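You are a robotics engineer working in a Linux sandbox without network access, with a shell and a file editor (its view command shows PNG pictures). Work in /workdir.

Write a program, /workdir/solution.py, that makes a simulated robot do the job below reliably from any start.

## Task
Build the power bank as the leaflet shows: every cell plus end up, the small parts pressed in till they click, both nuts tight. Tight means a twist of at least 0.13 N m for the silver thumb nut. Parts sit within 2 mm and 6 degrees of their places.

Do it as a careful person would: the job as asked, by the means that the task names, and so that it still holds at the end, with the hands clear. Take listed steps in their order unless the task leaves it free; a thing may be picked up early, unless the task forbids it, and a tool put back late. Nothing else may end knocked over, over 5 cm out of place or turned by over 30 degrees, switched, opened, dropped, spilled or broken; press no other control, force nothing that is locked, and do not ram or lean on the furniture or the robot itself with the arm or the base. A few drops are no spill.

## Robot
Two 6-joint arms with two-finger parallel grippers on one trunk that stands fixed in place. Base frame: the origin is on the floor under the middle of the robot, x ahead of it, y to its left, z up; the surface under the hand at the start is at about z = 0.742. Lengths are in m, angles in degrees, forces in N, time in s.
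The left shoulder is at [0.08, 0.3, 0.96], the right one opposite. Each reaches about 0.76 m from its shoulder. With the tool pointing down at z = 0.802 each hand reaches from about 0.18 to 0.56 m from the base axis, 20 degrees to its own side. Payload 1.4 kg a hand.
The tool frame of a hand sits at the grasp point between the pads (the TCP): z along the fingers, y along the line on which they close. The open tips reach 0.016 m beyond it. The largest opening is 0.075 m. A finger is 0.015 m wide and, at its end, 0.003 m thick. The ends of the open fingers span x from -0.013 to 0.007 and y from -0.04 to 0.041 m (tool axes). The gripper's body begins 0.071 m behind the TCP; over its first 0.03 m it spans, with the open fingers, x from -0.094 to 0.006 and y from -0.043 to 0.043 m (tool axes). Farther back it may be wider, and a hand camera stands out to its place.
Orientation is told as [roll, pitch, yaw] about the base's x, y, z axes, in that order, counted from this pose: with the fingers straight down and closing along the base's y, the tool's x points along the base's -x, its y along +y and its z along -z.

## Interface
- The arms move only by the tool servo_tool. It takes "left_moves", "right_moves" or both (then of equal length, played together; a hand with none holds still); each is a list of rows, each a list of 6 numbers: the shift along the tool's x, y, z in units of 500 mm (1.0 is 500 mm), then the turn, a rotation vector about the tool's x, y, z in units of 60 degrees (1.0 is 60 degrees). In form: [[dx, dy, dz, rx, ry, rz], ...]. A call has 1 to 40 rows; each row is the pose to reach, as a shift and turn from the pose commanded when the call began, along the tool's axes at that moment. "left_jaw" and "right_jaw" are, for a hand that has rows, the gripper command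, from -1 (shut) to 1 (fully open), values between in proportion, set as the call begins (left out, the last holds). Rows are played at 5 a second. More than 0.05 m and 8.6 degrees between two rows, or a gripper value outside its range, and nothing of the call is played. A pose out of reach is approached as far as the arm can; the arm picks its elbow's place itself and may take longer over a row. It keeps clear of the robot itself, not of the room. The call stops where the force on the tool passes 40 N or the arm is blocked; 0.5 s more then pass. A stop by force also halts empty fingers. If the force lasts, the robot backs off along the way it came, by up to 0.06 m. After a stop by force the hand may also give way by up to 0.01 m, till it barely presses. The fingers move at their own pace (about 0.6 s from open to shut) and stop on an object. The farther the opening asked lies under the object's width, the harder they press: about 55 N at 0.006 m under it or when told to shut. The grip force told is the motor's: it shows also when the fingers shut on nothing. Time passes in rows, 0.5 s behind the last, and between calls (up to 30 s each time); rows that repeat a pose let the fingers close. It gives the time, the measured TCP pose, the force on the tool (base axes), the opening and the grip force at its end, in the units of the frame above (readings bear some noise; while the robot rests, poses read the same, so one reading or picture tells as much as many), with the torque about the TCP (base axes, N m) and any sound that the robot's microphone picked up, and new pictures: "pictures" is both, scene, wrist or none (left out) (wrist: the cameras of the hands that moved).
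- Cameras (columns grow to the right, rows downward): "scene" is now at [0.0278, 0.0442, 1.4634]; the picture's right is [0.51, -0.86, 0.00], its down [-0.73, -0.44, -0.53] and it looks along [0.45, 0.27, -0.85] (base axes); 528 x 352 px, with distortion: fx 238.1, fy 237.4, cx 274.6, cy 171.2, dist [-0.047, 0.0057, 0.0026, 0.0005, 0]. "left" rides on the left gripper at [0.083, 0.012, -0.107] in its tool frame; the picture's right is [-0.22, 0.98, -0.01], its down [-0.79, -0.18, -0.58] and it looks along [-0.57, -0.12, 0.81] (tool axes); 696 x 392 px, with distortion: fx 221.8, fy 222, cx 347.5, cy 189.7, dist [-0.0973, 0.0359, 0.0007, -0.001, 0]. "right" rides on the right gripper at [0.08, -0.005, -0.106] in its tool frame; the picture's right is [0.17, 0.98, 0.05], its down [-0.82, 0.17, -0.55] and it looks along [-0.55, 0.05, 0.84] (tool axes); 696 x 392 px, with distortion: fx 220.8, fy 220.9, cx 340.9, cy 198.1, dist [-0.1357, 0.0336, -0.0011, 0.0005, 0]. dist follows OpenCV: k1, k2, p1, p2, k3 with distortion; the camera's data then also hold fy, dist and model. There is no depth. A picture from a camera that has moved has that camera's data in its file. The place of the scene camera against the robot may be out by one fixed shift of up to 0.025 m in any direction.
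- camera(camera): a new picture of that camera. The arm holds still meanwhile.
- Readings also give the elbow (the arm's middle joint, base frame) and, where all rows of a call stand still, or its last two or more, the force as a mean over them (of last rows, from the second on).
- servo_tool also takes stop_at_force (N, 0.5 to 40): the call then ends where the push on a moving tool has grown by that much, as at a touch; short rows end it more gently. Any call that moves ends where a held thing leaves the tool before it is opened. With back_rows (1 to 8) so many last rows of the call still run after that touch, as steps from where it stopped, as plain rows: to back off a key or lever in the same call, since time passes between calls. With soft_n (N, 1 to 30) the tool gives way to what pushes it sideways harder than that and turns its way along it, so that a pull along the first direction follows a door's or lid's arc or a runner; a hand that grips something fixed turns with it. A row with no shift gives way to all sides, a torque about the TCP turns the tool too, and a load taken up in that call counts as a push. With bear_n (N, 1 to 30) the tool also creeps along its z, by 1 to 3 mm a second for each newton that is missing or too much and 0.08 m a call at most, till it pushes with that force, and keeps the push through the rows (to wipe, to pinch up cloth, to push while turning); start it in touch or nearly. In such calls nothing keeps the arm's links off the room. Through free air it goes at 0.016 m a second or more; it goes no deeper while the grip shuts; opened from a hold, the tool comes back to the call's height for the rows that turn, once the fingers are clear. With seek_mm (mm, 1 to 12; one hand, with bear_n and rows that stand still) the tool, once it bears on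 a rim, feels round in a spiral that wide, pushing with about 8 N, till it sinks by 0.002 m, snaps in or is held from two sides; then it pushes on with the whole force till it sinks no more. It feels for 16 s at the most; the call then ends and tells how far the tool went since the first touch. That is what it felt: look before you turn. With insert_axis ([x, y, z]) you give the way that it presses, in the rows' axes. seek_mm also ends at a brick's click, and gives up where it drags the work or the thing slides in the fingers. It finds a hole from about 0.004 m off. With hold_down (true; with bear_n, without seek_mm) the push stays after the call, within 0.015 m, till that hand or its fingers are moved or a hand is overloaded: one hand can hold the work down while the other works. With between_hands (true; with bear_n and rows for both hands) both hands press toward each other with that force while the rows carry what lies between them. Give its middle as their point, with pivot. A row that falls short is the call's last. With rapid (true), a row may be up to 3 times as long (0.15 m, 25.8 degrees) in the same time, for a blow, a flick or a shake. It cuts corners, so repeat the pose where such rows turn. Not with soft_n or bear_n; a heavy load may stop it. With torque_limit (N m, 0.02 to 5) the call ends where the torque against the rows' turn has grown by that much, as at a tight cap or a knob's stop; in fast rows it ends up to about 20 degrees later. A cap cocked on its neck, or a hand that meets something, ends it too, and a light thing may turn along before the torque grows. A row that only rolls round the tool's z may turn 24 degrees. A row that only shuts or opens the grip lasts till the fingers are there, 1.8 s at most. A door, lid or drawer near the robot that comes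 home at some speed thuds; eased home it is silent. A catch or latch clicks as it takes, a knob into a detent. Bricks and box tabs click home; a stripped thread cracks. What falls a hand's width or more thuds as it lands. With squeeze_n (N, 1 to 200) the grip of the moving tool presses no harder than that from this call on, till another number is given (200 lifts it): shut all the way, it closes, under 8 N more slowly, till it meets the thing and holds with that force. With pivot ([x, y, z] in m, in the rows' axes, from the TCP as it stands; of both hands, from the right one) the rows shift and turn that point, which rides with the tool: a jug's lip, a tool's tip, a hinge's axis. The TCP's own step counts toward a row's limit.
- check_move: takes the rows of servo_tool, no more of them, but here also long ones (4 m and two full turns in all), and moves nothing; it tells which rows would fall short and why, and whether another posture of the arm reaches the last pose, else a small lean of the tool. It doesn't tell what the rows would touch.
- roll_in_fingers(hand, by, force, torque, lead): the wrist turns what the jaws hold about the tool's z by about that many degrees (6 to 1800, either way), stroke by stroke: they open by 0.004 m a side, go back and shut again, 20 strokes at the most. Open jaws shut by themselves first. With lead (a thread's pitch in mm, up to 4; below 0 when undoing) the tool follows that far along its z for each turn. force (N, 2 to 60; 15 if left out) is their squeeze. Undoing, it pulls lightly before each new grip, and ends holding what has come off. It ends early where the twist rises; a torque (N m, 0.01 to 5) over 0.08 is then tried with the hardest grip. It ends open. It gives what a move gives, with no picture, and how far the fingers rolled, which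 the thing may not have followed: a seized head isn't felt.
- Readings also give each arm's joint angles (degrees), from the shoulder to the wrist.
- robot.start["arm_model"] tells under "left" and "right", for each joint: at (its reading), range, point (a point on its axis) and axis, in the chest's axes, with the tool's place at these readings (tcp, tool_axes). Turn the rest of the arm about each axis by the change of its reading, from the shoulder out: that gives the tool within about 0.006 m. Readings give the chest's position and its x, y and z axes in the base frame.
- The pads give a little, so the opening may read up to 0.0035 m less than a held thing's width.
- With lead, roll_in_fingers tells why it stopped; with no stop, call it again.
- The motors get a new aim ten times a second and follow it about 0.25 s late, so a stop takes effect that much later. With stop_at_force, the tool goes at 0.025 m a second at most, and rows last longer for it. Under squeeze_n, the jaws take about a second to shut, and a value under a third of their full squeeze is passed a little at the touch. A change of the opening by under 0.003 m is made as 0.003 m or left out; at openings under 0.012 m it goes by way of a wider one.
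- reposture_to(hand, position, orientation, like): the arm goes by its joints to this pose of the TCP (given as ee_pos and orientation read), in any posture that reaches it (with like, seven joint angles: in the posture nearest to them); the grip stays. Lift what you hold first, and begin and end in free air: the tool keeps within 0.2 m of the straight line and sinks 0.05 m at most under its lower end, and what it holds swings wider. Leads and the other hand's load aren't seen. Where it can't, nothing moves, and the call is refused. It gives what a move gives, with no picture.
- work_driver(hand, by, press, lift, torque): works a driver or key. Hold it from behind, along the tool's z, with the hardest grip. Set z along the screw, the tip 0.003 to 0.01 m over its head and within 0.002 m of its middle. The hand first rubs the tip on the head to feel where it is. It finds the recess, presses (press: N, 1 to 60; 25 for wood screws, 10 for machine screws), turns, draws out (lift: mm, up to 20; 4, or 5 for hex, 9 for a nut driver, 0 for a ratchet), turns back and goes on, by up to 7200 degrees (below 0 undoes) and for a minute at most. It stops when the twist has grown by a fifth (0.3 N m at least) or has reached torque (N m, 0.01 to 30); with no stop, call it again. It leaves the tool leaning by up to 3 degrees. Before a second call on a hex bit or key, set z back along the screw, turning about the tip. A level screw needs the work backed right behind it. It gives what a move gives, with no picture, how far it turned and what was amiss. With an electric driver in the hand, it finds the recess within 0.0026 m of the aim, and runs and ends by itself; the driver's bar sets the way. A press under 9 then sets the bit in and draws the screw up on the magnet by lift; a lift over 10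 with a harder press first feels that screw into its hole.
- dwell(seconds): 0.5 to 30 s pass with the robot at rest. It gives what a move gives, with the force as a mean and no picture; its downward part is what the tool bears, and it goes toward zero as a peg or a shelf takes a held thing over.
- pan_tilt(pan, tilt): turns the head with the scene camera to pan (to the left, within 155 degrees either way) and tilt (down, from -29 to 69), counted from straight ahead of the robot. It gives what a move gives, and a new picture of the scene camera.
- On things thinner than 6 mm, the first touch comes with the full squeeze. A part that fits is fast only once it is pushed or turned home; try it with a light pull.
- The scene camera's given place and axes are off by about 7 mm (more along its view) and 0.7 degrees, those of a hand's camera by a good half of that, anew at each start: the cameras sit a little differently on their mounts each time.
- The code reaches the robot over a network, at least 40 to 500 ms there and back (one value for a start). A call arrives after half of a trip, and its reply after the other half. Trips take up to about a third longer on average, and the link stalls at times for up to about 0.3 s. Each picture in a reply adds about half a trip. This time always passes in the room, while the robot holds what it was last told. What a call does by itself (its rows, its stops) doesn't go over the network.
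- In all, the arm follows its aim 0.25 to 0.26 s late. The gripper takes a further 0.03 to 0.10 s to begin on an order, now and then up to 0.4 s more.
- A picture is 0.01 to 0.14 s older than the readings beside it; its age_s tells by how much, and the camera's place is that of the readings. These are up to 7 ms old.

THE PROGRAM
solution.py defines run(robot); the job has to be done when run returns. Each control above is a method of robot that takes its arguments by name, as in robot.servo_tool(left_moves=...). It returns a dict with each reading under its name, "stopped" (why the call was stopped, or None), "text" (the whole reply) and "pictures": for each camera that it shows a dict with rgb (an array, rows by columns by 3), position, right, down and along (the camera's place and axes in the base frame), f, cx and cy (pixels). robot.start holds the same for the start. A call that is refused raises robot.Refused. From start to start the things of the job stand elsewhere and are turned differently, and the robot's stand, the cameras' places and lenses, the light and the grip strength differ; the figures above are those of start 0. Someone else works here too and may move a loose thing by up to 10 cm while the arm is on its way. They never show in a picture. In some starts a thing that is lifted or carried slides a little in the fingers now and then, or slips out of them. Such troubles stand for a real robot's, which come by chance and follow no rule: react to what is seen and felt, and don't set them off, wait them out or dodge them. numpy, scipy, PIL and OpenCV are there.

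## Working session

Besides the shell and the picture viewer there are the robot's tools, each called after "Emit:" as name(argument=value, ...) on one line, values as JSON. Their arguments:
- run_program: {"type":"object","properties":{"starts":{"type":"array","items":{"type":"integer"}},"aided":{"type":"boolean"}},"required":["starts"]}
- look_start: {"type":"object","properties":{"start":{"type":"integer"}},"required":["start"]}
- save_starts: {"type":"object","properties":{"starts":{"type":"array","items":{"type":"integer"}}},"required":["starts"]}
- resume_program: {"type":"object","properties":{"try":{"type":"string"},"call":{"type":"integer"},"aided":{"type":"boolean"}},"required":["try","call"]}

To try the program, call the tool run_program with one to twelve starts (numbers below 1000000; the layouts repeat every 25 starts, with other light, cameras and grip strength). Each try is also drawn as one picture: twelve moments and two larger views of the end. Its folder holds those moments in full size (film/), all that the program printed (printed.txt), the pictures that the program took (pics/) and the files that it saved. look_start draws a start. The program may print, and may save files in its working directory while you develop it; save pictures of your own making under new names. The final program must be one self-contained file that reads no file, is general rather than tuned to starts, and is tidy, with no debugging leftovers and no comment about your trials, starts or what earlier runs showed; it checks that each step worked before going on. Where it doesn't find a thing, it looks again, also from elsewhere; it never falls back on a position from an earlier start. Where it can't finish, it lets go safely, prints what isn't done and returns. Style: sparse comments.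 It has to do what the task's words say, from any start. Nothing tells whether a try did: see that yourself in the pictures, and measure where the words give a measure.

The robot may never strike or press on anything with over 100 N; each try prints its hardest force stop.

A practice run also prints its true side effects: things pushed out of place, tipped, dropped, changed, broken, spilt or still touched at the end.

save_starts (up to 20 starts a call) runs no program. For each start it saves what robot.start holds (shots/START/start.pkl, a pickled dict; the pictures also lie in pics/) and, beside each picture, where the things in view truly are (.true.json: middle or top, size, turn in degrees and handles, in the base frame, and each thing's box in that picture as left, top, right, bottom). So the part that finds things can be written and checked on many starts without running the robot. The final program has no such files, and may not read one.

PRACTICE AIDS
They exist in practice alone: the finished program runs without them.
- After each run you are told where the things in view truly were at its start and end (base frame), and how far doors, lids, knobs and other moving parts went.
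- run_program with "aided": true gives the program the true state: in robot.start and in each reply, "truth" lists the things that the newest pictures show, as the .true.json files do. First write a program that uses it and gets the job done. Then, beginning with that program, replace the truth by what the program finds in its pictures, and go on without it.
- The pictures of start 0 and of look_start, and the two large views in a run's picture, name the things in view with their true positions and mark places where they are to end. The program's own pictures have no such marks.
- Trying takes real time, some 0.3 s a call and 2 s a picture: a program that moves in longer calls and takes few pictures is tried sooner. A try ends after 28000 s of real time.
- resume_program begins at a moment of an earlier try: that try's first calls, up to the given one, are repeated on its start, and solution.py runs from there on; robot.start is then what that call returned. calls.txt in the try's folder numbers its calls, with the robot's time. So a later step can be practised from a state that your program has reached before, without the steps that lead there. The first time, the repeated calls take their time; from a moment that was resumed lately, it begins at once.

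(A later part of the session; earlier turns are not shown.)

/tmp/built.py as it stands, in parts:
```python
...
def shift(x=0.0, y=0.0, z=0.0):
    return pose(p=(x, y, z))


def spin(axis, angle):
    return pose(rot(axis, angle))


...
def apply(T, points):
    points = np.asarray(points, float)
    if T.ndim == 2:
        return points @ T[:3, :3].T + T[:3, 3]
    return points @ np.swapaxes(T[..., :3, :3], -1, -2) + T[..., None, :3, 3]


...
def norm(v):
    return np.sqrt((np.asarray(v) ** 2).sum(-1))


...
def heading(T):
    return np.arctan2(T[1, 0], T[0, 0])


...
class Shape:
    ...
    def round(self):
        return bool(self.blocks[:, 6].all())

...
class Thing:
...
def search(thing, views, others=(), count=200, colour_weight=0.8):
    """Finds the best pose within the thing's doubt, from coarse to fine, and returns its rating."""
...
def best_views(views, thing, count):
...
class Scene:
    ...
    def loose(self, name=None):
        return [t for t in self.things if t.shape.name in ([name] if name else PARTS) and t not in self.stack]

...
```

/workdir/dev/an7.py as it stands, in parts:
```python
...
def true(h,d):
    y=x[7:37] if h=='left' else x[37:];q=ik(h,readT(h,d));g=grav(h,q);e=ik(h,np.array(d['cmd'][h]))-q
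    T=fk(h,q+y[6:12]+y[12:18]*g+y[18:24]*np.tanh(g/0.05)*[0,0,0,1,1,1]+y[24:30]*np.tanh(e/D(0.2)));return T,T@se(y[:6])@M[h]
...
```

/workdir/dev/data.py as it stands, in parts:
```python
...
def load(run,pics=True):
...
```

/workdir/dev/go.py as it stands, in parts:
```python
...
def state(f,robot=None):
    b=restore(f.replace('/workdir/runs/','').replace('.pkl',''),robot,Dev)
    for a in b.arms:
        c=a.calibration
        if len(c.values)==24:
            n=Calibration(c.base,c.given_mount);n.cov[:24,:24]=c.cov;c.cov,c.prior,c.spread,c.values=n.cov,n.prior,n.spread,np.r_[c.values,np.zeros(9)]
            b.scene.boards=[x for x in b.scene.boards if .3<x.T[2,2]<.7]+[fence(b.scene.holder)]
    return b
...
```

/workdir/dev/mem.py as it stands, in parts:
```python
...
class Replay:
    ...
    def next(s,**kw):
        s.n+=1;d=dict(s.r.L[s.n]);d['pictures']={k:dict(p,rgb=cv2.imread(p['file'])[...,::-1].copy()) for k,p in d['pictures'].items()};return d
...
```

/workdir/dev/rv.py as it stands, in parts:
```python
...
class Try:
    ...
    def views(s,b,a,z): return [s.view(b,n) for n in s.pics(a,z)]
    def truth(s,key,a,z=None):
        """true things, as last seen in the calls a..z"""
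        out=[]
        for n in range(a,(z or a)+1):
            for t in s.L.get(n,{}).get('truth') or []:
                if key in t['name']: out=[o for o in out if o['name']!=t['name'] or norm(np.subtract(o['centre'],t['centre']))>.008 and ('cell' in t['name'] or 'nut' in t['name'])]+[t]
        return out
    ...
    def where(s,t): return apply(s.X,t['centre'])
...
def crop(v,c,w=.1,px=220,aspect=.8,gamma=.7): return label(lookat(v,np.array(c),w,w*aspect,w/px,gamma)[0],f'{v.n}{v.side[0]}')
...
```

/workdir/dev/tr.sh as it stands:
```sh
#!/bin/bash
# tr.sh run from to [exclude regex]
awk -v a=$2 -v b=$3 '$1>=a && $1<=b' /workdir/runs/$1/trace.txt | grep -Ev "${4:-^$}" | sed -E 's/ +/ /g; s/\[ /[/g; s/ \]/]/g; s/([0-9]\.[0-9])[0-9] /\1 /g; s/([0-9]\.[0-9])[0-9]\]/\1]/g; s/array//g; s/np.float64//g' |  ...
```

```bash
cd /workdir && cat src/50_rig.py; cat dev/rv.py | head -90
```

```text
# ---------------------------------------------------------------- two arms in the room

class Rig:
    """Moves both arms clear of things and of each other, and looks with their cameras."""

    CRUISE, CHEST_EDGE = 0.135, (0.145, 0.965)
    # Bearing from the work, distance from the shoulder, lean, turn and height of the first looks.
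    SURVEY = [(55, 0.30, 5, 0, 0.93), (45, 0.46, 30, -20, 0.96), (22, 0.50, 25, -60, 0.92), (10, 0.42, -10, -95, 0.92),
              (20, 0.33, 0, 0, 0.98), (0, 0.36, 10, 50, 0.92), (-8, 0.46, 15, 85, 0.92), (-20, 0.45, 25, 35, 0.96),
              (0, 0.52, 40, 10, 0.925), (8, 0.40, 25, -10, 0.92)]

    def __init__(self, robot):
        self.robot, self.arms, self.scene = robot, [Arm(robot, side) for side in ("left", "right")], None
        self.arms[1].partner, self.arms[0].partner = self.arms
        self.last_seen, self.unsure, self.focus = None, [], None

    def work_centre(self, ahead):
        """Roughly the middle of the work, which lies to the left of the large blue mat."""
        view = View(self.robot.camera(camera="scene")["pictures"]["scene"])
        tone = (view.rgb + 4.0) / np.median(view.rgb[100:250, 150:380] + 4.0, axis=(0, 1))
        v, u = np.nonzero((tone[..., 2] > 1.6 * tone[..., 0]) & (tone[..., 2] > 0.5))
        blue = view.on_level(np.c_[u, v], TABLE_GUESS)
        blue = blue[norm((blue - ahead)[:, :2]) < 0.45]
        if len(blue) < 300:
            return ahead
        mat = np.median(blue, axis=0)
        return mat + 0.2 * rot(2, 0.6 * np.arctan2(mat[1], mat[0]))[:, 1]

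    def survey(self, centre, take):
        """Views from high over the whole work, which both arms take in turn from their rests."""
        views = []
        for arm in self.arms:
            for place in self.SURVEY:
                arm.play([arm.aim_for(arm.beside(centre, *place))] * 3, gap=0.02)
                views.append(take(arm))
            arm.play([arm.aim_for(arm.rest)])
        return views

    def clearance(self, arm, q, hand, skip=()):
        balls = arm.balls(q, hand)
        from_chest = (norm(np.maximum(balls[6:, [0, 2]] - self.CHEST_EDGE, 0)) - balls[6:, 3]).min()
        return min(from_chest, self.scene.clearance(balls, (*skip, *(a.held for a in self.arms))))

    @staticmethod
    def distance_from(arm):
        """A function that tells how far sets of balls are from the arm."""
        theirs = arm.balls(arm.q, arm.hand())
        large, tree = theirs[theirs[:, 3] > 0.02], cKDTree(theirs[:, :3])

        def distance(points, radii):
            to_large = (cdist(points.reshape(-1, 3), large[:, :3]) - large[:, 3]).min(1).reshape(points.shape[:-1])
            return (np.minimum(to_large, tree.query(points, distance_upper_bound=0.13)[0] - 8 * MM) - radii).min(-1)

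        return distance

    def apart(self, arm, hand):
        """A function that tells how far the arm would be from the other one."""
        distance, few = self.distance_from(arm.partner), np.r_[hand[::4], hand[hand[:, 3] > 0.02]]

        def apart(q):
            balls = arm.balls(q, few)
            return distance(balls[:, :3], balls[:, 3])

        return apart

    def rise(self, arm, q, hand, skip=()):
        """A way up to the cruising height, as straight as reach and room allow."""
        path, wanted = [q], min(self.clearance(arm, q, hand, skip), 0.012)
        choices = sorted(itertools.product((1, 0.5), (0, 0.3, 0.7, 1.2, -0.5), (0, 0.6, -0.6), (0, 2, 4, -3)),
                         key=lambda c: 1 - c[0] + abs(c[1]) + 2 * abs(c[2]) + abs(c[3]) / 3)
        while len(path) < 25:
            T = arm.tool_at(path[-1])
            if (moved(T, hand) @ [0, 0, 1, -1]).min() > self.scene.level + self.CRUISE:
                break
            inward, step, best = unit((arm.base - T[:3, 3]) * [1, 1, 0]), min(4 + 2 * len(path), 20) * MM, (-9, None)
            side = np.cross(UP, inward)
            for up, back, aside, lean in choices:
                turn = about(T[:3, 3], cv2.Rodrigues(side * lean * step)[0])
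                q = arm.joints(shift(*step * (up * UP + back * inward + aside * side)) @ turn @ T)
                if arm.room(q) >= min(arm.room(path[-1]), 2 * DEG):
                    best = max(best, (self.clearance(arm, q, hand, skip), q), key=lambda item: item[0])
                    if best[0] > wanted - 0.5 * MM:
                        break
            if best[1] is None:
                best = wanted, path[-1] - 2 * step * SHOULDER_ONLY
            wanted = min(max(wanted, best[0] - 4 * MM), 0.012)
            path.append(best[1])
        return path

    def route(self, arm, goal, hand, skip, tight=False):
        """A free way for the arm, as the part that leaves the work and the rest, or None."""
        def between(a, b):
            return list(np.linspace(a, b, int(abs(b - a).max() / (2.4 * DEG)) + 2)[1:])

        def free(q):
            return (apart(q) > distance and (moved(arm.tool_at(q), hand) @ [0, 0, 1, -1]).min() > self.scene.level + 0.05
                    and self.clearance(arm, q, hand) > room)

        apart = self.apart(arm, hand)
        distance = min(0.045, apart(arm.q) - 2 * MM)
        up, down = (list(itertools.takewhile(lambda q: apart(q) > distance, self.rise(arm, q, balls, skip)))
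                    for q, balls in ((arm.q, arm.hand()), (goal, hand)))
        if not down or not up:
            return None
        room = min(0.02, self.clearance(arm, up[-1], hand) - 2 * MM) if goal is arm.rest else 8 * MM if tight else 0.02
        goals = [(q, down[:k][::-1]) for k, q in enumerate(down) if free(q)]
        tucked = [q + share * (arm.rest - q) * [0, 1, 1, 1, 1, 0] for q in (up[-1], down[-1]) for share in (0.2, 0.5, 1)]
        around = [q + RANDOM.normal(0, size * DEG, 6) for q in (up[-1], down[-1]) for size in np.linspace(4, 25, 15)]
        nodes = (goals or [(down[-1], down[:-1][::-1])]) + [(q, None) for q in tucked + around if arm.room(q) > 0 and free(q)]
        starts = [k for k, q in enumerate(up) if free(q)] or [len(up) - 1]
        queue, reached, order = [], set(), itertools.count()

        def expand(cost, first, path):
            for k, (q, _) in enumerate(nodes):
                total = cost + norm(q - (first + path)[-1])
                heapq.heappush(queue, (total + norm(q - goal), next(order), total, k, first, path))

        for k in starts:
            expand(norm(up[k] - up[0]), up[:k + 1], [])
        while queue:
            _, _, cost, k, first, path = heapq.heappop(queue)
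            steps = between((first + path)[-1], nodes[k][0])
            if k not in reached and all(map(free, steps[:-1])):
                if nodes[k][1] is not None:
                    return first[1:], path + steps + nodes[k][1]
                reached.add(k)
                expand(cost, first, path + steps)
        return None

    def travel(self, arm, goal, gap=None, skip=()):
        hand, other = arm.hand(gap), arm.partner
        way = self.route(arm, goal, hand, skip)
        if way is None and goal is not arm.rest:
            for mover in (other, arm)[::1 if self.route(other, other.rest, other.hand(), ()) else -1]:
                if way is None:
                    self.park(mover)
                    way = self.route(arm, goal, hand, skip)
            way = way or self.route(arm, goal, hand, skip, tight=True)
        if way is None:
            raise Trouble(f"the {arm.side} arm finds no free way")
        up, onward = way
        if up and gap is not None:
            self.follow(arm, arm.trail(up))
            up = []
        aims = arm.trail(up + onward)
        self.follow(arm, aims + aims[-1:], gap=gap)

    def follow(self, arm, aims, **options):
        arm.partner.view = None
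        stopped = arm.play(aims, **options)
        if arm.held and arm.gap < 0.6 * arm.width:
            thing, arm.held = arm.held, None
            thing.T = arm.tool @ arm.grip
            self.lose(thing, "slipped out of the fingers")
        if stopped:
            raise Trouble(stopped)

    def lose(self, thing, how):
        self.scene.things.remove(thing)
        self.last_seen = thing.middle
        raise Trouble(f"the {thing} {how}")

    def make_room(self, arm, path):
        if min(map(self.apart(arm, arm.hand()), path)) < 0.04:
            self.park(arm.partner)

    def park(self, arm):
        self.travel(arm, arm.rest)

    def look(self, arm):
        """A placed view from where the arm stands; it also tells where the hand truly is."""
        if arm.view is None:
            view = arm.view = arm.picture()
            view.mask_hand(2)
            self.scene.landmarks.place(view)
            view.cov = view.cov + np.diag(np.repeat([0.05 * MM, 0.02 * DEG], 3) ** 2)
            if self.focus and view.support < 40:
                anchor(view, self.focus, [thing for thing in self.scene.things if thing is not self.focus])
            arm.locate()
        if arm.held:
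            arm.held.T = arm.tool @ arm.grip
        arm.view.hands = self.hand_planes(arm.partner)
        return arm.view

    @staticmethod
    def hand_planes(arm):
        camera = apply(arm.calibration.mount, corners((-0.024, -0.024, -0.04), (0.024, 0.07, 0))[[0, 2, 4, 6, 1, 3, 5, 7]])
        return hull_planes(apply(arm.tool, np.r_[hand_hulls(arm.gap), [camera]])) + [0, 0, 0, 0.5 * MM]

    def watch(self, arm, points, eyes=(), slopes=(25, 60), near=0.13, skip=()):
        """Brings the arm's camera to where it sees the points well, across the sight of the given eyes."""
        middle, lens, hand = points.mean(0), arm.lens, arm.hand()
        own = hull_planes(hand_hulls(arm.gap)) + [0, 0, 0, 8 * MM]
        solids = np.concatenate([self.hand_planes(arm.partner)] + [
            thing.shape.planes(thing.T) - [0, 0, 0, MM] for thing in self.scene.things
            if thing not in skip and norm(thing.middle - middle) < 0.15 + thing.radius])
        lean, turn, roll, distance, u, v = RANDOM.uniform((-15, -180, -25, near, 0.15, 0.12), (55, 180, 25, 0.4, 0.85, 0.85), (12000, 6)).T
        R = tool_axes(turn * DEG, lean * DEG, roll * DEG)
        sights = apply(arm.calibration.mount, unit(lens.rays(np.c_[u, v] * lens.size)) * distance[:, None])
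        tools = np.r_[[arm.tool], pose(R, middle - (R @ sights[..., None])[..., 0])]
        q, cameras = arm.joints(tools), tools @ arm.calibration.mount
        ways = cameras[:, :3, 3] - middle
        slope = np.arcsin(unit(ways)[:, 2]) / DEG
        worth = (arm.room(q) > 5 * DEG) * np.exp(-abs(slope - np.clip(slope, *slopes)) / 15) / np.maximum(norm(ways), near)
        for eye in eyes:
            worth *= norm(np.cross(unit(ways), unit(eye - middle)))
        worth *= (tools[:, 2, 3] > self.scene.level + 0.075) * np.where(np.arange(len(q)), 1, 1.5)
        best, apart, order = (0.0, None), self.apart(arm, hand), np.argsort(-worth)[:np.count_nonzero(worth)][:3000]
        few = np.r_[hand[::40], hand[hand[:, 3] > 0.02], [(*-HAND, 0.05)]]
        spots = apply(tools[order], few[:, :3])
        order = order[(self.distance_from(arm.partner)(spots, few[:, 3]) > 0.065 - 0.02 * (order == 0))
                      & ~self.scene.inside(spots - 0.02 * UP, None).any(-1)]
        for k in order[:500]:
            if worth[k] <= best[0]:
                break
            uv, eye = lens.project(apply(inv(cameras[k]), points)), cameras[k, :3, 3]
            seen = (abs(uv / lens.size - 0.5) < 0.45).all(1) & ~hidden(eye, points, solids)
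            seen &= ~hidden(arm.calibration.mount[:3, 3], apply(inv(tools[k]), points), own)
            if (worth[k] * seen.mean() > best[0] and self.clearance(arm, q[k], hand) > 0.025 - 0.01 * (k == 0)
                    and apart(q[k]) > 0.06 - 0.015 * (k == 0)):
                best = worth[k] * seen.mean(), k
        if best[1] is None:
            return False
        if best[1]:
            self.travel(arm, q[best[1]])
        return True
"""offline replay of a logged try"""
import sys;sys.path.insert(0,'/workdir/dev')
from go import *
import tt
env.trace=lambda *a:None
def loud(*keys): env.trace=lambda *a:(not keys or a[0].strip() in keys) and print(*a)
class Try:
    def __init__(s,run):
        s.run=run if '_' in run else run.replace('.','_start');s.dir=f'/workdir/runs/{s.run}';L=load(s.dir,False)
        s.L={d['n']:d for d in L};s.marks=sorted(int(os.path.basename(f)[:-4]) for f in glob.glob(s.dir+'/st/*'));s._X=None
    def state(s,call):
        b=state(f'{s.dir}/st/{max([m for m in s.marks if m<=call] or s.marks[:1])}.pkl');return b
    def pics(s,a,z): return [n for n in range(a,z+1) if n in s.L and set(s.L[n]['pictures'])-{'scene'} and s.L[n]['call']=='camera']
    def view(s,b,n):
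        d=s.L[n];a=next(a for a in b.arms if a.side in d['pictures']);p=dict(d['pictures'][a.side]);p['rgb']=cv2.imread(p['file'])[...,::-1].copy()
        for x in b.arms: x.read(d)
        a.view=None;a.picture=lambda:View(p,a.calibration,a.reading,a.gap);v=b.look(a);del a.picture;v.n,v.side=n,a.side;return v
    def views(s,b,a,z): return [s.view(b,n) for n in s.pics(a,z)]
    def truth(s,key,a,z=None):
        """true things, as last seen in the calls a..z"""
        out=[]
        for n in range(a,(z or a)+1):
            for t in s.L.get(n,{}).get('truth') or []:
                if key in t['name']: out=[o for o in out if o['name']!=t['name'] or norm(np.subtract(o['centre'],t['centre']))>.008 and ('cell' in t['name'] or 'nut' in t['name'])]+[t]
        return out
    @property
    def X(s):
        if s._X is None:
            import io
            with contextlib.redirect_stdout(io.StringIO()): s._X=compare(s.state(0).scene,s.truth('',0,s.marks[0]))
        return s._X
    def where(s,t): return apply(s.X,t['centre'])
def label(im,t): cv2.putText(im,str(t),(2,11),0,.4,(0,255,255));return im
def crop(v,c,w=.1,px=220,aspect=.8,gamma=.7): return label(lookat(v,np.array(c),w,w*aspect,w/px,gamma)[0],f'{v.n}{v.side[0]}')
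def out(ims,width=1400):
    os.system('rm -f /workdir/v/a.png');sheet(ims,'/workdir/v/a.png',width)
os.system('rm -f /workdir/v/a.png')
def track(t,key,a,z,T,mid,near=.04,tol=.7):
    """true middle of things near the seat pose T, in its frame (mm), and tilt"""
    o,last=[],[]
    for n in range(a,z+1):
        now=[(apply(inv(T),t.where(x))/MM-[0,0,mid],x) for x in t.truth(key,n)];now=[x for x in now if norm(x[0][:2])<near/MM]
        for p,x in now:
            if not any(norm(p-q)<tol for q in last): o.append(f"{n}[{p[0]:.1f} {p[1]:.1f} {p[2]:.1f} T{x['tilt']}]")
        if now: last=[p for p,_ in now]
    print(' '.join(o))
```

```bash
cd /workdir && W=170 dev/tr.sh 049_start219 610 960 'trim|miss|lies' | head -90
```

```text
612 seen [-0.6 -0.6 -0.1] 0.1 0.7 110
614 gap 16.2 17.0
615 gauge [0.1 0.1 -0.1 1.1 -0.6 -0.4] [30] 0.9 None
615 ADV 10 lamp chip t 1665 cpu 145
622 gauge [0.5 1.8 -0.4 2.9 -0.1 -0.4] [33, 25] 0.8 (([0.39, -0.07, 0.0]), 0.7, [32, 74], (0.27))
632 depth [0.5 0.8 -2.3 0.4 -0.2 -0.0] [0.4 0.6 2.6] None
633 press 8 [0.9 0.8 8.] snap
639 inspect lamp chip [-0.2 0.8 -0.3 -0.4 0.5 -0.0] [54, 55, 46] 0.5 0
639 ADV 11 port block t 1721 cpu 148
639 plan port block [601.8 -218.3 743.3] None inf None
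639 shunt port block right 3.9 [422.1 -146.6 740.5] 0.0
642 seen [4.4 0.9 -1.1] 0.3 0.4 117
642 TROUBLE the port block has moved 
642 ADV 11 port block t 1738 cpu 152
649 review port block [608.1 -218.7 741.0] 0 0.4
649 ADV 11 port block t 1767 cpu 155
649 plan port block [608.1 -218.7 741.0] None inf None
649 shunt port block right 3.9 [343.7 -25.8 740.5] 0.0
652 seen [-1.4 -0.1 0.5] 0.3 0.7 134
675 TROUBLE the hand does not get to the port block 
675 ADV 11 port block t 1835 cpu 159
675 plan port block [606.7 -218.7 741.5] None inf None
675 shunt port block right 4.5 [354.7 -15.4 740.5] 0.0
678 seen [2.1 2.5 -0.7] 0.3 0.6 139
701 TROUBLE the hand does not get to the port block 
701 ADV 11 port block t 1899 cpu 164
701 plan port block [608.9 -216.4 740.8] None inf None
701 shunt port block right 4.8 [436.7 13.8 740.5] 0.0
704 seen [2.2 1.1 -0.2] 0.3 0.5 118
727 TROUBLE the hand does not get to the port block 
727 ADV 11 port block t 1962 cpu 169
727 plan port block [611.0 -214.9 740.6] None inf None
727 shunt port block right 5.2 [313.4 17.7 740.5] 0.0
730 seen [0.9 -0. -0.1] 0.5 0.8 92
753 TROUBLE the hand does not get to the port block 
753 ADV 11 port block t 2025 cpu 174
753 plan port block [612.0 -214.8 740.4] None inf None
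753 shunt port block right 5.4 [344.0 -25.7 740.5] 0.0
756 seen [-0.1 -0.6 -1.] 0.3 0.7 112
779 TROUBLE the hand does not get to the port block 
779 ADV 11 port block t 2089 cpu 179
779 plan port block [611.9 -215.7 739.4] None inf None
779 shunt port block right 5.8 [353.7 -36.8 740.5] 0.0
782 seen [-2.8 -1.3 -0.5] 0.2 0.5 94
805 TROUBLE the hand does not get to the port block 
805 ADV 11 port block t 2152 cpu 183
805 plan port block [609.0 -216.8 738.8] None inf None
805 shunt port block right 5.2 [334.6 -15.5 740.5] 0.0
808 seen [6.9 0.4 -0.3] 0.3 0.5 119
808 TROUBLE the port block has moved 
808 ADV 11 port block t 2160 cpu 188
816 review port block [605.4 -219.7 741.3] 0 0.45
816 ADV 11 port block t 2193 cpu 190
816 plan port block [605.4 -219.7 741.3] None inf None
816 shunt port block right 5.2 [422.2 -146.5 740.5] -0.0
819 seen [1.0 -0.7 0.0] 0.2 0.5 141
842 TROUBLE the hand does not get to the port block 
842 ADV 11 port block t 2262 cpu 194
842 plan port block [606.5 -220.0 741.3] None inf None
842 shunt port block right 4.9 [382.7 -86.4 740.5] 0.0
845 seen [2.9 3.2 -0.1] 0.2 0.5 98
845 TROUBLE the port block has moved 
845 ADV 11 port block t 2269 cpu 198
853 review port block [608.4 -220.9 740.8] 0 0.48
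853 ADV 11 port block t 2301 cpu 201
853 plan port block [608.4 -220.9 740.8] None inf None
853 shunt port block right 5.8 [437.5 -173.4 740.5] 0.0
856 seen [0.5 1.2 -0.8] 0.3 0.7 89
877 TROUBLE the hand does not get to the port block 
877 ADV 11 port block t 2364 cpu 206
877 plan port block [609.0 -219.8 739.9] None inf None
877 shunt port block right 5.9 [402.4 -106.5 740.5] 0.0
880 seen [-1.4 -0.6 -0.3] 0.0 0.5 69
880 TROUBLE the port block is no longer where it was 
880 ADV 11 port block t 2376 cpu 210
890 found [(port block, 40), (port block, 24)]
890 found [(port block, 34), (port block, 33)]
890 ADV 11 port block t 2425 cpu 221
898 review port block [485.8 -162.0 749.0] -1 0.28
898 ADV 11 port block t 2474 cpu 224
898 plan port block [485.8 -162.0 749.0] None inf None
898 shunt port block right 6.4 [381.7 -86.6 749.2] -0.17
901 seen [-1.1 0.1 -0.0] 0.3 0.5 1
923 seen [1.1 -0.1 -0.0] 0.1 0.5 0
925 gap 0.0 15.1
927 TROUBLE the port block was not caught well 
931 END 2579
```

```bash
cd /workdir && dev/r <<'E'
t=Try('049.219')
print(t.marks)
for n in t.marks[-2:]:
    b=t.state(n)
    print(n,[(str(x),(x.middle/MM).round(),round(x.rating,2)) for x in b.scene.loose()], b.scene.level/MM)
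for x in t.truth('',0,t.marks[0]):
    if 'cell' not in x['name']: print(x['name'],(t.where(x)/MM).round(),x.get('tilt'))
E
```

```text
[45, 51, 58, 65, 75, 108, 118, 147, 155, 184, 195, 232, 241, 268, 280, 307, 315, 336, 346, 377, 397, 405, 424, 429, 436, 458, 475, 485, 491, 511, 537, 567, 579, 600, 615, 639, 642, 649, 675, 701, 727, 753, 779, 805, 808, 816, 842, 845, 853, 877, 880, 890, 898]
890 [('sleeve', array([318., 300., 765.]), np.float64(0.46)), ('top plate', array([584., 240., 747.]), np.float64(0.58)), ('button', array([524., -21., 742.]), np.float64(0.4)), ('dome', array([487., -66., 745.]), np.float64(0.71)), ('nut', array([390., 186., 738.]), np.float64(0.47)), ('nut', array([410.,  78., 738.]), np.float64(0.51)), ('port block', array([ 484., -164.,  752.]), np.float64(0.38))] 733.021073334629
898 [('sleeve', array([318., 300., 765.]), np.float64(0.46)), ('top plate', array([584., 240., 747.]), np.float64(0.58)), ('button', array([524., -21., 742.]), np.float64(0.4)), ('dome', array([487., -66., 745.]), np.float64(0.71)), ('nut', array([390., 186., 738.]), np.float64(0.47)), ('nut', array([410.,  78., 738.]), np.float64(0.51)), ('port block', array([ 486., -162.,  749.]), np.float64(0.28))] 733.021073334629
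teal case sleeve [318. 300. 765.] 0
yellow contact plate [614.  55. 747.] 0
black top plate [585. 239. 747.] 0
blue charge board [547.  74. 746.] 0
white port block [688.  50. 741.] 14
square lamp chip [557. -64. 746.] 0
silver thumb nut [390. 187. 738.] 0
silver thumb nut [410.  78. 738.] 0
```

```bash
cd /workdir && W=200 dev/tr.sh 049_start219 0 76 'trim|miss' | grep -i 'port\|holder' | head; dev/r <<'E'
t=Try('049.219')
b=t.state(45)
vs=t.views(b,0,45)
ims=[]
for c in ([.688,.05,.741],[.608,-.219,.741]):
    th=Thing(b.scene.shapes['port block'],shift(*c))
    for v in best_views(vs,th,4): ims.append(crop(v,c,.16,340))
out(ims)
E
```

```text
45 holder ((0.5394217233035005), holder in jig, 0.00095)
45 lies port block [(8, 35, 150), (4, 34, 140), (3, 33, 127), (93, 29, 35), (12, 36, 154), (12, 36, 154), (12, 36, 155)]
45 lies port block [(91, 45, 81), (92, 45, 81), (5, 24, 57), (7, 23, 52), (103, 40, 66), (92, 40, 65), (35, 36, 102)]
45 found [(port block, 37), (port block, 35)]
51 lies port block [(94, 47, 54), (89, 39, 39), (90, 36, 33), (177, 34, 21), (104, 33, 27), (108, 39, 32), (100, 47, 54)]
51 review port block [601.8 -218.3 743.3] 0 0.47
```

View /workdir/v/a.png

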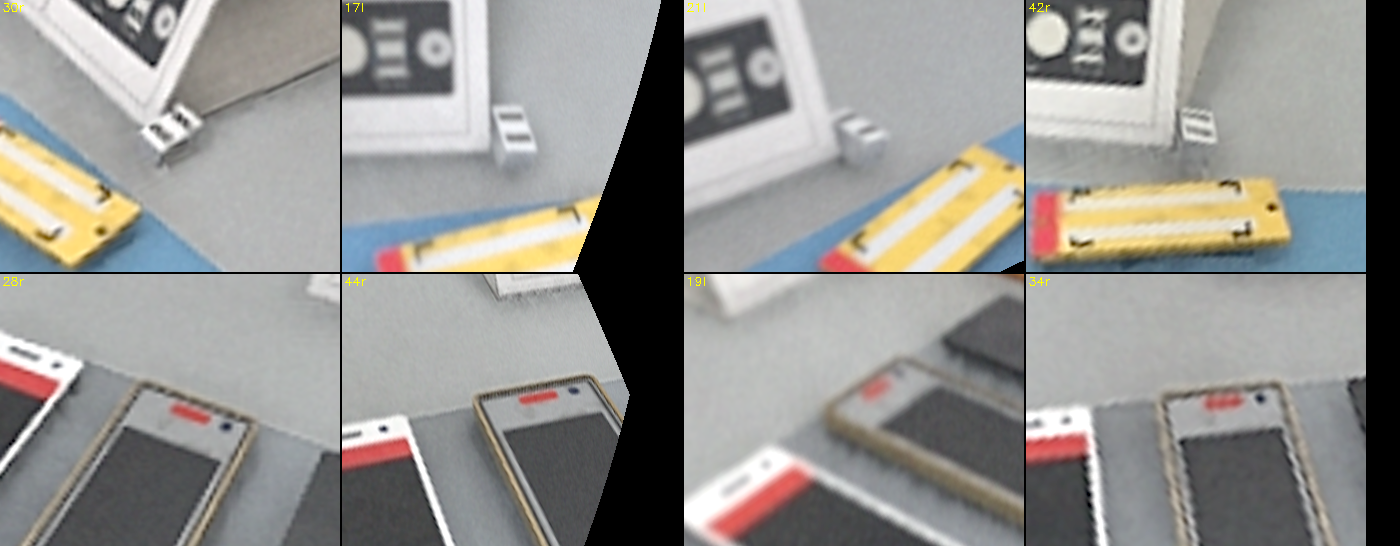

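```bash
cd /workdir && ls shots | tr '\n' ' '; python - <<'E'
import json,glob,numpy as np,collections
D=collections.defaultdict(list)
for s in range(25):
    th={}
    for f in glob.glob(f'shots/{s}/pics/*.true.json'):
        j=json.load(open(f));j=j if isinstance(j,list) else j.get('things',j)
        for t in j:
            c=t.get('centre') or t.get('middle') or t.get('top')
            th[(t['name'],tuple(np.round(c,3)))]=t
    h=[ (k,t) for k,t in th.items() if 'holder' in k[0]]
    if not h: print(s,'no holder');continue
    k,t=h[0];c=np.array(k[1])
    if s==0: print(t)
    for (n,p),t in th.items(): D[n].append((s,*(np.array(p)-c)[:2]))
for n,v in D.items():
    v=np.array(v);d=np.hypot(v[:,1],v[:,2]);print(n,len(v),'dist',d.min().round(2),np.median(d).round(2),d.max().round(2))
E
```

```text
0 1 10 1003 11 12 13 14 15 16 17 18 19 2 20 21 22 23 24 25 28 3 4 47 5 50003 53 6 7 8 9 0 no holder
1 no holder
2 no holder
3 no holder
4 no holder
5 no holder
6 no holder
7 no holder
8 no holder
9 no holder
10 no holder
11 no holder
12 no holder
13 no holder
14 no holder
15 no holder
16 no holder
17 no holder
18 no holder
19 no holder
20 no holder
21 no holder
22 no holder
23 no holder
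24 no holder
```

```bash
cd /workdir && W=150 dev/tr.sh 049_start200 860 1180 'trim|lies|ADV' | head -70
```

```text
860 twist 0.0 [0. 0. -2. 6. 11. 11. 13. 17. 15. 19. 19. 17. 22. 25. 24.]
863 plan nut [551.5 -298.3 758.8] None inf None
863 shunt nut right 3.7 [200. 140. 741.2] 1.0
866 seen [-0.9 0.2 0.3] 0.2 0.3 23
868 miss [0.7 -2.2 3.4] 4.8 7
870 miss [0.9 -0.6 2.9] 4.0 6
872 miss [1.7 -0.7 3.0] 3.9 7
874 miss [1.3 -0.7 3.0] 4.1 6
876 miss [1.3 -0.5 2.6] 3.4 7
878 miss [1.5 -0.5 2.3] 3.1 6
889 TROUBLE the hand does not get to the nut 
889 plan nut [549.9 -298.5 759.2] None inf None
889 shunt nut right 3.9 [200. 140. 741.2] 1.0
892 seen [-1.4 1.4 -0.4] 0.2 0.3 10
894 miss [-0.0 1.4 0.7] 1.4 4
896 miss [1.9 -0.2 0.6] 0.9 4
898 seen [0.5 -0.4 -0.0] 0.1 0.4 3
900 gap 0.0 18.7
902 TROUBLE the nut was not caught well 
913 found [(nut, 23), (nut, 19)]
913 found [(nut, 23), (nut, 22)]
920 review nut [502.9 -319.0 752.2] 1 0.35
920 plan nut [502.9 -319.0 752.2] right 2.2 45
922 seen [-1.2 3.3 0.1] 0.2 0.4 13
924 miss [7.3 -2.1 7.5] 1.1 9
926 miss [7.8 0.7 7.9] 1.6 8
928 miss [7.6 1.6 8.0] 2.0 10
930 miss [9.1 1.4 8.0] 1.2 10
941 TROUBLE the hand does not get to the nut 
941 plan nut [501.6 -315.7 752.3] right 2.3 40
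944 seen [-1.2 -2.8 0.2] 0.3 0.3 30
946 miss [9.1 1.7 7.8] 1.3 54
948 miss [8.4 1.3 7.8] 1.6 57
950 miss [7.4 0.5 7.9] 2.2 57
952 miss [7.5 0.6 7.6] 2.0 56
954 miss [8.0 0.5 7.5] 1.7 57
965 TROUBLE the hand does not get to the nut 
965 plan nut [500.4 -318.6 752.5] right 2.3 40
968 seen [-0.1 0.0 -0.0] 0.2 0.4 11
970 miss [2.5 -1.2 8.0] 3.9 8
972 miss [3.2 -1.6 7.8] 3.7 9
974 miss [5.1 -2.5 7.2] 2.7 10
976 miss [6.1 -2.5 7.0] 2.4 9
978 miss [6.1 -3.2 7.0] 2.2 10
980 miss [6.3 -2.7 7.] 2.2 9
991 TROUBLE the hand does not get to the nut 
991 plan nut [500.3 -318.6 752.4] right 2.1 40
994 seen [3.0 0.3 0.4] 0.2 0.3 28
996 miss [-17.3 2.7 3.3] 9.0 26
998 miss [-14.4 2.6 3.0] 7.8 26
999 STOP stopped in row 2 (right hand): the force on the tool passed its limit at 41 N (the readings are from after the stop); the commanded pose is n
1000 TROUBLE stopped in row 2 (right hand): the force on the tool passed its limit at 41 N (the readings are from after the stop); the commanded pose 
1000 plan nut [503.4 -318.1 752.9] right 2.1 40
1004 seen [17.4 -57.2 -0.0] 0.3 0.2 26
1004 TROUBLE the nut has moved 
1012 review nut [521.1 -387.3 761.9] 1 0.1
1012 TROUBLE the nut was not what it seemed 
1024 found [(nut, 22), (nut, 21)]
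1024 found [(nut, 21), (nut, 17)]
1031 review nut [666.0 -371.2 840.2] 0 0.12
1031 TROUBLE the nut was not what it seemed 
1041 found [(nut, 24), (nut, 17)]
1041 found [(nut, 24), (nut, 21)]
1049 review nut [599.1 -248.9 748.7] 1 0.23
1049 plan nut [599.1 -248.9 748.7] right 4.1 45
1053 seen [1.1 0.4 -0.6] 0.3 0.4 3
1055 miss [-5.3 0.2 9.6] 13.1 7
1057 miss [15.5 -5.9 2.3] 2.4 6
1059 miss [7.4 -0.3 0.4] 1.6 0
1061 miss [5.4 0.6 -0.0] 1.4 0
```

```bash
cd /workdir && ls runs | sed 's/_start/./' | tr '\n' ' ' | tail -c 1500; echo; ls shots/0/pics; head -c 700 shots/0/pics/000_scene.true.json
```

```text
002.1 004.3 006.2 007.2 007.24 008.2 009.2 010.0 010.1 010.10 010.11 010.2 010.3 010.4 010.5 010.6 010.7 010.8 010.9 011.2 011.3 012.2 013.2 014.2 015.7 016.15 016.8 017.8 018.8 019.8 020.8 021.8 022.12 022.13 022.14 022.16 022.17 022.18 022.19 022.20 022.21 022.22 022.23 022.24 023.8 024.8 025.8 026.8 027.8 028.8 029.8 030.8 031.8 032.8 033.8 034.8 035.8 036.8 037.8 038.8 039.8 040.8 041.8 042.8 043.1 043.2 043.4 043.7 044.4 045.3 046.0 046.10 046.12 046.15 046.17 046.19 046.20 046.22 046.23 046.3 046.5 046.6 047.101 047.102 047.103 047.104 047.105 047.106 047.107 047.108 047.110 047.112 047.120 047.122 048.200 048.204 048.205 048.206 048.209 048.211 048.213 048.214 048.217 048.219 048.222 048.223 049.200 049.204 049.205 049.206 049.209 049.212 049.216 049.218 049.219 049.221 049.223 049.224 index.txt off 
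000_left.json
000_left.png
000_left.true.json
000_right.json
000_right.png
000_right.true.json
000_scene.json
000_scene.png
000_scene.true.json
{"time_s": 0.0, "things": [{"name": "pink round cell", "centre": [0.352, 0.479, 0.772], "size": [0.017, 0.017, 0.061], "yaw": -164.0, "tilt": 0, "foot_top_z": [0.742, 0.803], "box": [216, 146, 224, 158]}, {"name": "pink round cell", "centre": [0.628, 0.405, 0.772], "size": [0.017, 0.017, 0.061], "yaw": -110.0, "tilt": 0, "foot_top_z": [0.742, 0.803], "box": [275, 107, 278, 116]}, {"name": "pink round cell", "centre": [0.41, 0.459, 0.777], "size": [0.017, 0.017, 0.061], "yaw": -52.0, "tilt": 0, "foot_top_z": [0.746, 0.808], "box": [231, 137, 237, 148]}, {"name": "pink round cell", "centre": [0.336, 0.253, 0.772], "size": [0.017, 0.017, 0.061], "yaw": -50.0, "tilt": 0, "foot_top_z": [0.742, 0.
```

```bash
cd /workdir && cat > /tmp/lay.py <<'E'
import json,glob,numpy as np,collections,cv2
D=collections.defaultdict(list)
for s in range(25):
    th={}
    for f in glob.glob(f'shots/{s}/pics/*.true.json'):
        for t in json.load(open(f))['things']:
            if 'centre' in t: th[(t['name'],tuple(np.round(t['centre'],3)))]=t
    if s==0: print(sorted({k[0] for k in th}))
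    h=[ (k,t) for k,t in th.items() if 'jig' in k[0] or 'base' in k[0] or 'tray' in k[0]]
    if not h: print(s,'no holder');continue
    k,t=h[0];c=np.array(k[1]);yaw=(t['yaw']%180)-90
    a=np.radians(-yaw);R=np.array([[np.cos(a),-np.sin(a)],[np.sin(a),np.cos(a)]])
    print(s,k,round(yaw),end='; ')
    for (n,p),t in th.items(): D[n].append((s,*R@(np.array(p)-c)[:2]))
print()
for n,v in D.items():
    v=np.array(v);d=np.hypot(v[:,1],v[:,2]);print(n,len(v),'dist',d.min().round(2),np.median(d).round(2),d.max().round(2),'x',v[:,1].min().round(2),v[:,1].max().round(2),'y',v[:,2].min().round(2),v[:,2].max().round(2))
E
python /tmp/lay.py
```

```text
['black top plate', 'blue charge board', 'green round cell', 'pink round cell', 'silver thumb nut', 'square lamp chip', 'teal case sleeve', 'white port block', 'yellow contact plate']
0 no holder
1 no holder
2 no holder
3 no holder
4 no holder
5 no holder
6 no holder
7 no holder
8 no holder
9 no holder
10 no holder
11 no holder
12 no holder
13 no holder
14 no holder
15 no holder
16 no holder
17 no holder
18 no holder
19 no holder
20 no holder
21 no holder
22 no holder
23 no holder
24 no holder
```

```bash
cd /workdir && dev/r <<'E'
import matplotlib
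E
dev/r <<'E'
runs=['046.0','047.101','047.102','047.103','047.104','047.105','047.106','047.107','047.108','049.209','047.110','048.211','049.212','048.213','048.214','046.15','049.216','048.217','049.218','049.219','047.120','049.221','048.222','049.223','049.224']
im=np.full((1000,1300,3),255,np.uint8)
def px(p): return int(650-p[1]*900),int(600-p[0]*900)
col={'cell':(200,150,200),'nut':(0,0,255),'port':(255,0,0),'chip':(0,160,0),'board':(200,120,0),'contact':(0,200,200),'top':(0,0,0),'sleeve':(160,160,0)}
for r in runs:
    try:
        t=Try(r);b=t.state(0);H=b.scene.holder.T
        if H[1,0]<0: H=H@spin(2,np.pi)
        F=inv(H@spin(2,-np.pi/2))
        o=[]
        for x in t.truth('',0,t.marks[0]):
            p=apply(F,t.where(x));k=next(k for k in col if k in x['name']);cv2.circle(im,px(p),3,col[k],-1)
            if k in('nut','port'): cv2.putText(im,str(int(r[4:])%25),px(p),0,.35,col[k])
            o.append(p)
        for x in b.scene.loose():
            if x.shape.name in('button','dome'):
                p=apply(F,x.middle);cv2.putText(im,x.shape.name[0]+str(int(r[4:])%25),px(p),0,.4,(0,100,255))
        o=np.array(o);print(r,(H[:2,3]/MM).round(),round(heading(H)/DEG-90),round(norm(o[:,:2]).max(),2),o[:,1].min().round(2),o[:,1].max().round(2))
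    except Exception as e: print(r,e)
cv2.drawMarker(im,px((0,0)),(0,0,0))
for k in range(1,7): cv2.circle(im,px((0,0)),90*k,(220,220,220))
cv2.imwrite('/workdir/v/a.png',im[200:900])
E
```

```text
046.0 [452. 215.] 2 0.34 -0.29 0.3
047.101 [451. 339.] 12 0.36 -0.3 0.36
047.102 [489.  56.] -13 0.33 -0.32 0.28
047.103 [505. 138.] 1 0.37 -0.3 0.36
047.104 [ 491. -113.] -16 0.33 -0.32 0.33
047.105 
047.106 
047.107 [490.  31.] -7 0.33 -0.31 0.32
047.108 [ 476. -144.] -39 0.36 -0.29 0.36
049.209 [527. -45.] -17 0.32 -0.32 0.28
047.110 [511.  89.] 7 0.4 -0.37 0.39
048.211 [ 446. -142.] -36 0.37 -0.34 0.37
049.212 [517. -14.] -4 0.36 -0.31 0.27
048.213 [466.  83.] -1 0.34 -0.3 0.33
048.214 [498.  63.] -12 0.31 -0.29 0.3
046.15 [504. -12.] -9 0.42 -0.4 0.29
049.216 [489. -69.] -36 0.32 -0.3 0.27
048.217 [ 467. -192.] -42 0.39 -0.3 0.39
049.218 [461. 201.] 0 0.35 -0.31 0.29
049.219 [494. 245.] 4 0.31 -0.31 0.28
047.120 
049.221 [469. 155.] 10 0.34 -0.29 0.31
048.222 [466.  48.] -12 0.34 -0.31 0.32
049.223 
049.224 [457.  35.] -4 0.32 -0.31 0.29Traceback (most recent call last):
  File "/tmp/r_23487.py", line 3, in <module>
    import matplotlib
ModuleNotFoundError: No module named 'matplotlib'
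```

View /workdir/v/a.png

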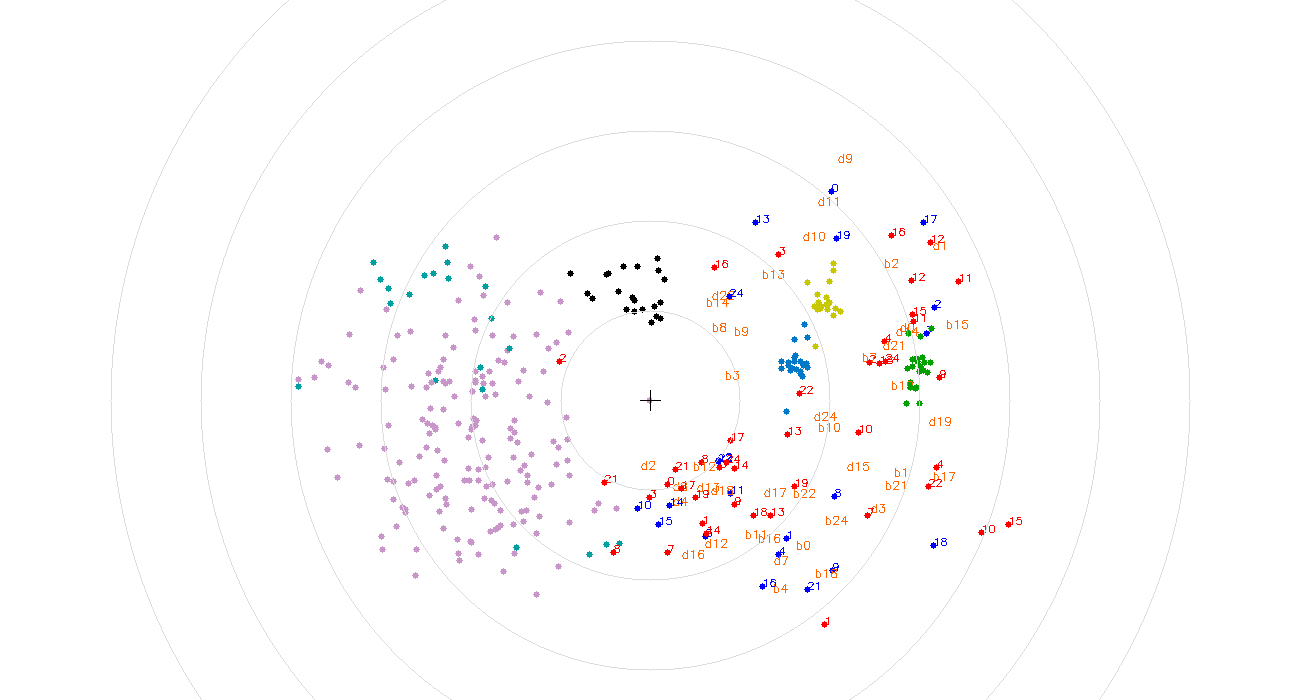

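```bash
cd /workdir; W=140 dev/tr.sh 049_start224 700 1130 'trim|lies|miss|stroke' | head -64
```

```text
702 inspect top plate [-0.1 0.1 0.2 0.0 0.1 -0.0] [65, 61, 52] 0.6 0
702 ADV 13 top plate t 1779 cpu 145
702 ADV 14 nut t 1779 cpu 145
702 plan nut [484.4 -229.1 749.0] right 1.4 30
704 seen [-0.4 -0.2 0.2] 0.5 0.9 40
708 seen [0.4 0.4 -0.2] 0.5 0.8 26
710 gap 18.1 19.5
711 gauge [-0.1 0.6 -0.0 -0.8 0.6 -0.2] [53] 0.8 None
711 ADV 14 nut t 1802 cpu 146
717 gauge [-0.1 -0.1 0.1 0.3 -0.0 -0.7] [44, 36] 0.7 (([-0.08, -0.73, 0.4]), 0.85, [51, 57], (0.22))
731 depth [0.1 0.8 -0.6 -0.2 -0.2 0.2] [-0.1 0.7 1.8] seek
735 depth [2.0 2.1 -0.7 2.4 -4.3 0.4] [1.8 2. 2.8] seek
738 gauge [-2.1 -1.0 0.4 -0.4 2.8 -0.5] [43, 36] 0.8 (([0.38, -0.29, 0.7]), 0.83, [53, 56], (0.22))
754 depth [-1.3 -0.3 0.9 0.3 -0.1 0.1] [-3.8 -3.6 1.7] hook
761 gauge [-0.4 -0.4 -1.7 -1.2 1.8 0.1] [43, 36] 0.6 (([0.42, -0.51, 0.0]), 0.85, [53, 63], (0.23))
767 depth [0.3 0.2 0.1 0.3 0.2 0.2] [-1.2 -0.3 0.9] stir
771 depth [-0.8 -0.2 -0.9 0.0 0.5 0.0] [0.8 0.6 1.2] stir
774 gauge [1.5 0.4 -2.0 -2.1 1.1 -0.8] [40, 33] 0.6 (([0.1 , 0.59, 0.4]), 0.86, [50, 64], (0.23))
782 depth [0.2 0.4 -0.2 -0.0 -0.0 0.4] [0.1 0.4 2.9] seek
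786 depth [1.0 0.8 -0.4 1. -2.6 0.3] [-0.9 0.2 2.3] seek
793 gauge [1.6 0.3 -2.7 -2.9 2.0 -0.5] [39, 36] 0.7 (([-0.44, -0.49, -0.0]), 0.88, [53, 71], (0.22))
801 depth [0.1 -0.3 -1.4 -0.2 -0.6 0.1] [-3. -2.9 3.1] hook
804 gauge [0.7 0.4 0.1 0.1 -1.1 -0.0] [51, 43] 0.7 (([0.25, 0.6 , -0.6]), 0.89, [50, 72], (0.21))
814 depth [0.3 0.3 -0.7 0.1 0.2 0.0] [-3.4 -3.2 1.5] stir
818 depth [0.3 1.3 -0.7 0.3 0.2 0.1] [-2.1 -1.7 1.8] stir
825 gauge [0.1 0.0 -0.4 0.1 -0.0 0.1] [43, 36] 0.6 (([-1.5 , 0.23, 0.1]), 0.79, [52, 71], (0.23))
833 depth [0.3 0. -0.5 0.0 -0.1 0.2] [-6.2 -4.9 -0.6] seek
837 depth [1.5 0.2 -0.7 1.1 -3. -0.6] [-3. -2.7 2.8] seek
840 gauge [-0.1 0.2 -1.3 -0.5 2.5 -0.3] [44, 36] 0.7 (([1.58, -1.13, -0.3]), 0.67, [55, 72], (0.23))
848 depth [0.7 0.5 -1.4 0.0 -0.6 0.0] [-0.2 0.2 0.1] hook
854 gauge [-0.1 0.5 -1.2 1.1 0.2 0.1] [44, 36] 0.9 None
856 gauge [0.1 0.4 -1.4 -0.7 1.4 -0.3] [46, 39] 0.7 None
858 ADV 14 nut t 2193 cpu 157
858 plan nut [477.2 -133.9 756.7] right 1.6 30
862 seen [-0.8 -0.0 0.3] 0.5 0.9 194
864 seen [0.9 -0.8 -0.7] 0.5 0.9 142
866 gap 17.2 19.5
867 gauge [0.5 -0.4 0.0 -0.0 -0.1 0.2] [53] 0.9 None
867 ADV 14 nut t 2221 cpu 158
871 gauge [-0.2 0.1 -0.1 1.7 0.2 0.0] [49, 42] 0.8 (([-0.66, -0.19, 0.4]), 0.84, [47, 56], (0.23))
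895 depth [-0.5 0.1 4.0 -0.2 -0.1 -0.0] [-2.6 -3.2 3.9] seek
899 depth [-0.8 -0.8 3.7 -2.8 0.8 -0.8] [-3. -2.6 3.4] seek
902 gauge [-0.3 -0.2 -5.3 4.3 -0.2 -0.0] [39, 34] 0.7 (([0.43, 0.8 , 0.1]), 0.82, [59, 74], (0.23))
910 STOP stopped in row 25 (right hand): the held thing left the tool; the commanded pose is now the measured one 
911 TROUBLE the nut slipped out of the fingers 
911 ADV 14 nut t 2328 cpu 161
922 found [(nut, 34), (nut, 30)]
922 found [(nut, 54), (nut, 25)]
922 ADV 14 nut t 2375 cpu 167
929 review nut [460.4 83.5 849.6] 1 0.58
929 ADV 14 nut t 2405 cpu 169
929 plan nut [460.4 83.5 849.6] left 0.9 30
933 seen [-0.0 -0.0 -0.1] 0.5 0.9 252
939 seen [1.0 0.1 -0.0] 0.4 0.8 204
941 gap 18.3 19.5
942 gauge [-0.1 0.4 -0.0 -0.3 0.0 0.5] [48] 0.8 None
942 ADV 14 nut t 2441 cpu 170
945 gauge [-1.6 0.1 0.8 -0.1 -0.2 0.1] [37, 29] 0.6 (([-1.49, 0.66, -0.2]), 0.77, [46, 55], (0.27))
968 depth [0.9 -1.7 0.2 0.5 0.5 -0.2] [-2.3 -0.1 -2.8] seek
972 depth [1.1 1.0 -2.5 2.0 -2.8 -0.4] [-1.2 -0.6 0.7] seek
975 gauge [-2.2 0.1 1.5 -0.5 0.4 0.1] [39, 26] 0.7 (([0.38, 0.84, -0.0]), 0.75, [45, 60], (0.27))
975 driven 0.2 5.8 2.7
978 gauge [2.7 -0.2 -0.9 -0.7 -0.3 0.1] [43, 39] 0.6 (([-0.23, -1.26, 0.0]), 0.71, [46, 74], (0.27))
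982 gauge [-1.4 0.1 1. -0.3 1.4 -0.2] [48, 41] 0.7 (([0.06, -0.46, -0.0]), 0.86, [45, 61], (0.18))
```

```bash
cd /workdir && cat > /tmp/nutstat.py <<'E'
import re,sys,glob
for f in sorted(sum((glob.glob(f'runs/{r}_start*/printed.txt') for r in sys.argv[2:]),[])):
    step=None;o={}
    for l in open(f):
        m=re.search(r'ADV (\d+)',l)
        if m: step=int(m[1])
        if step in eval(sys.argv[1]):
            w=l.split()
            if ' depth ' in l: o.setdefault(step,[]).append(w[-1][:2])
            elif ' driven ' in l: o.setdefault(step,[]).append('D'+w[-2])
            elif ' stroke ' in l:
                s=o.setdefault(step,[])
                if s and s[-1][0]=='~': s[-1]='~%d'%(int(s[-1][1:])+1)
                else: s.append('~1')
            elif ' twist ' in l: o.setdefault(step,[]).append('T')
            elif ' gap ' in l: o.setdefault(step,[]).append('G')
            elif ' press ' in l and ('snap' in l or 'click' in l): o.setdefault(step,[]).append('CLICK')
    for k,v in o.items(): print(f[5:17].replace('_start','.'),k,' '.join(v))
E
python /tmp/nutstat.py '(14,15)' 047 048 049
```

```text
(no output)
```

```bash
cd /workdir && cat dev/tr.sh; ls runs/049_start224; cat dev/ch.py
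```

```text
#!/bin/bash
# tr.sh run from to [exclude regex]
awk -v a=$2 -v b=$3 '$1>=a && $1<=b' /workdir/runs/$1/trace.txt | grep -Ev "${4:-^$}" | sed -E 's/ +/ /g; s/\[ /[/g; s/ \]/]/g; s/([0-9]\.[0-9])[0-9] /\1 /g; s/([0-9]\.[0-9])[0-9]\]/\1]/g; s/array//g; s/np.float64//g' | cut -c1-${W:-170}
calls.txt
film
film.png
log.jsonl
pics
printed.txt
solution.py
st
trace.txt
"""true offsets at each depth/driven line of a step: ch.py step key run..."""
from rv import *
import re
step,key=int(sys.argv[1]),sys.argv[2]
for run in sys.argv[3:]:
    t=Try(run);L=open(t.dir+'/trace.txt').read().split('\n')
    a=int(next(l for l in L if f'ADV {step} ' in l).split()[0]);z=int(next(l for l in L if f'ADV {step+1} ' in l or 'END' in l).split()[0])
    b=t.state(a+1);R=b.scene.holder.T[:3,:3];st=STEPS[step];sc=b.scene.holder.shape.scale
    base=t.truth(st.base,a-10,a)[0];mid=lambda n:np.add(*b.scene.shapes[n].bounds())[2]/2
    end=np.array(base['centre'])+R@(sc*np.array([*st.at,st.z]))+UP*(mid(st.name)-mid(st.base));o=[]
    for l in L:
        if re.match(r'\d+ +(depth|driven)',l) and a<int(l.split()[0])<=z:
            n=int(l.split()[0]);c=[x for x in t.truth(key,n-1,n) if norm(x['centre']-end)<.03];w=re.sub(r'[\[\]]',' ',l).split()
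            d=(np.subtract(c[0]['centre'],end)@R/MM).round(0).astype(int) if c else '???'
            o.append(f"{n}{w[-1][:2] if w[1]=='depth' else 'DR'}({' '.join(str(round(float(x),1)) for x in w[2:5])}|{d[0]} {d[1]} {d[2]} T{c and c[0]['tilt']})")
    print(run,len(o),*o[:int(os.environ.get('N',14))],'..',o[-1])
```

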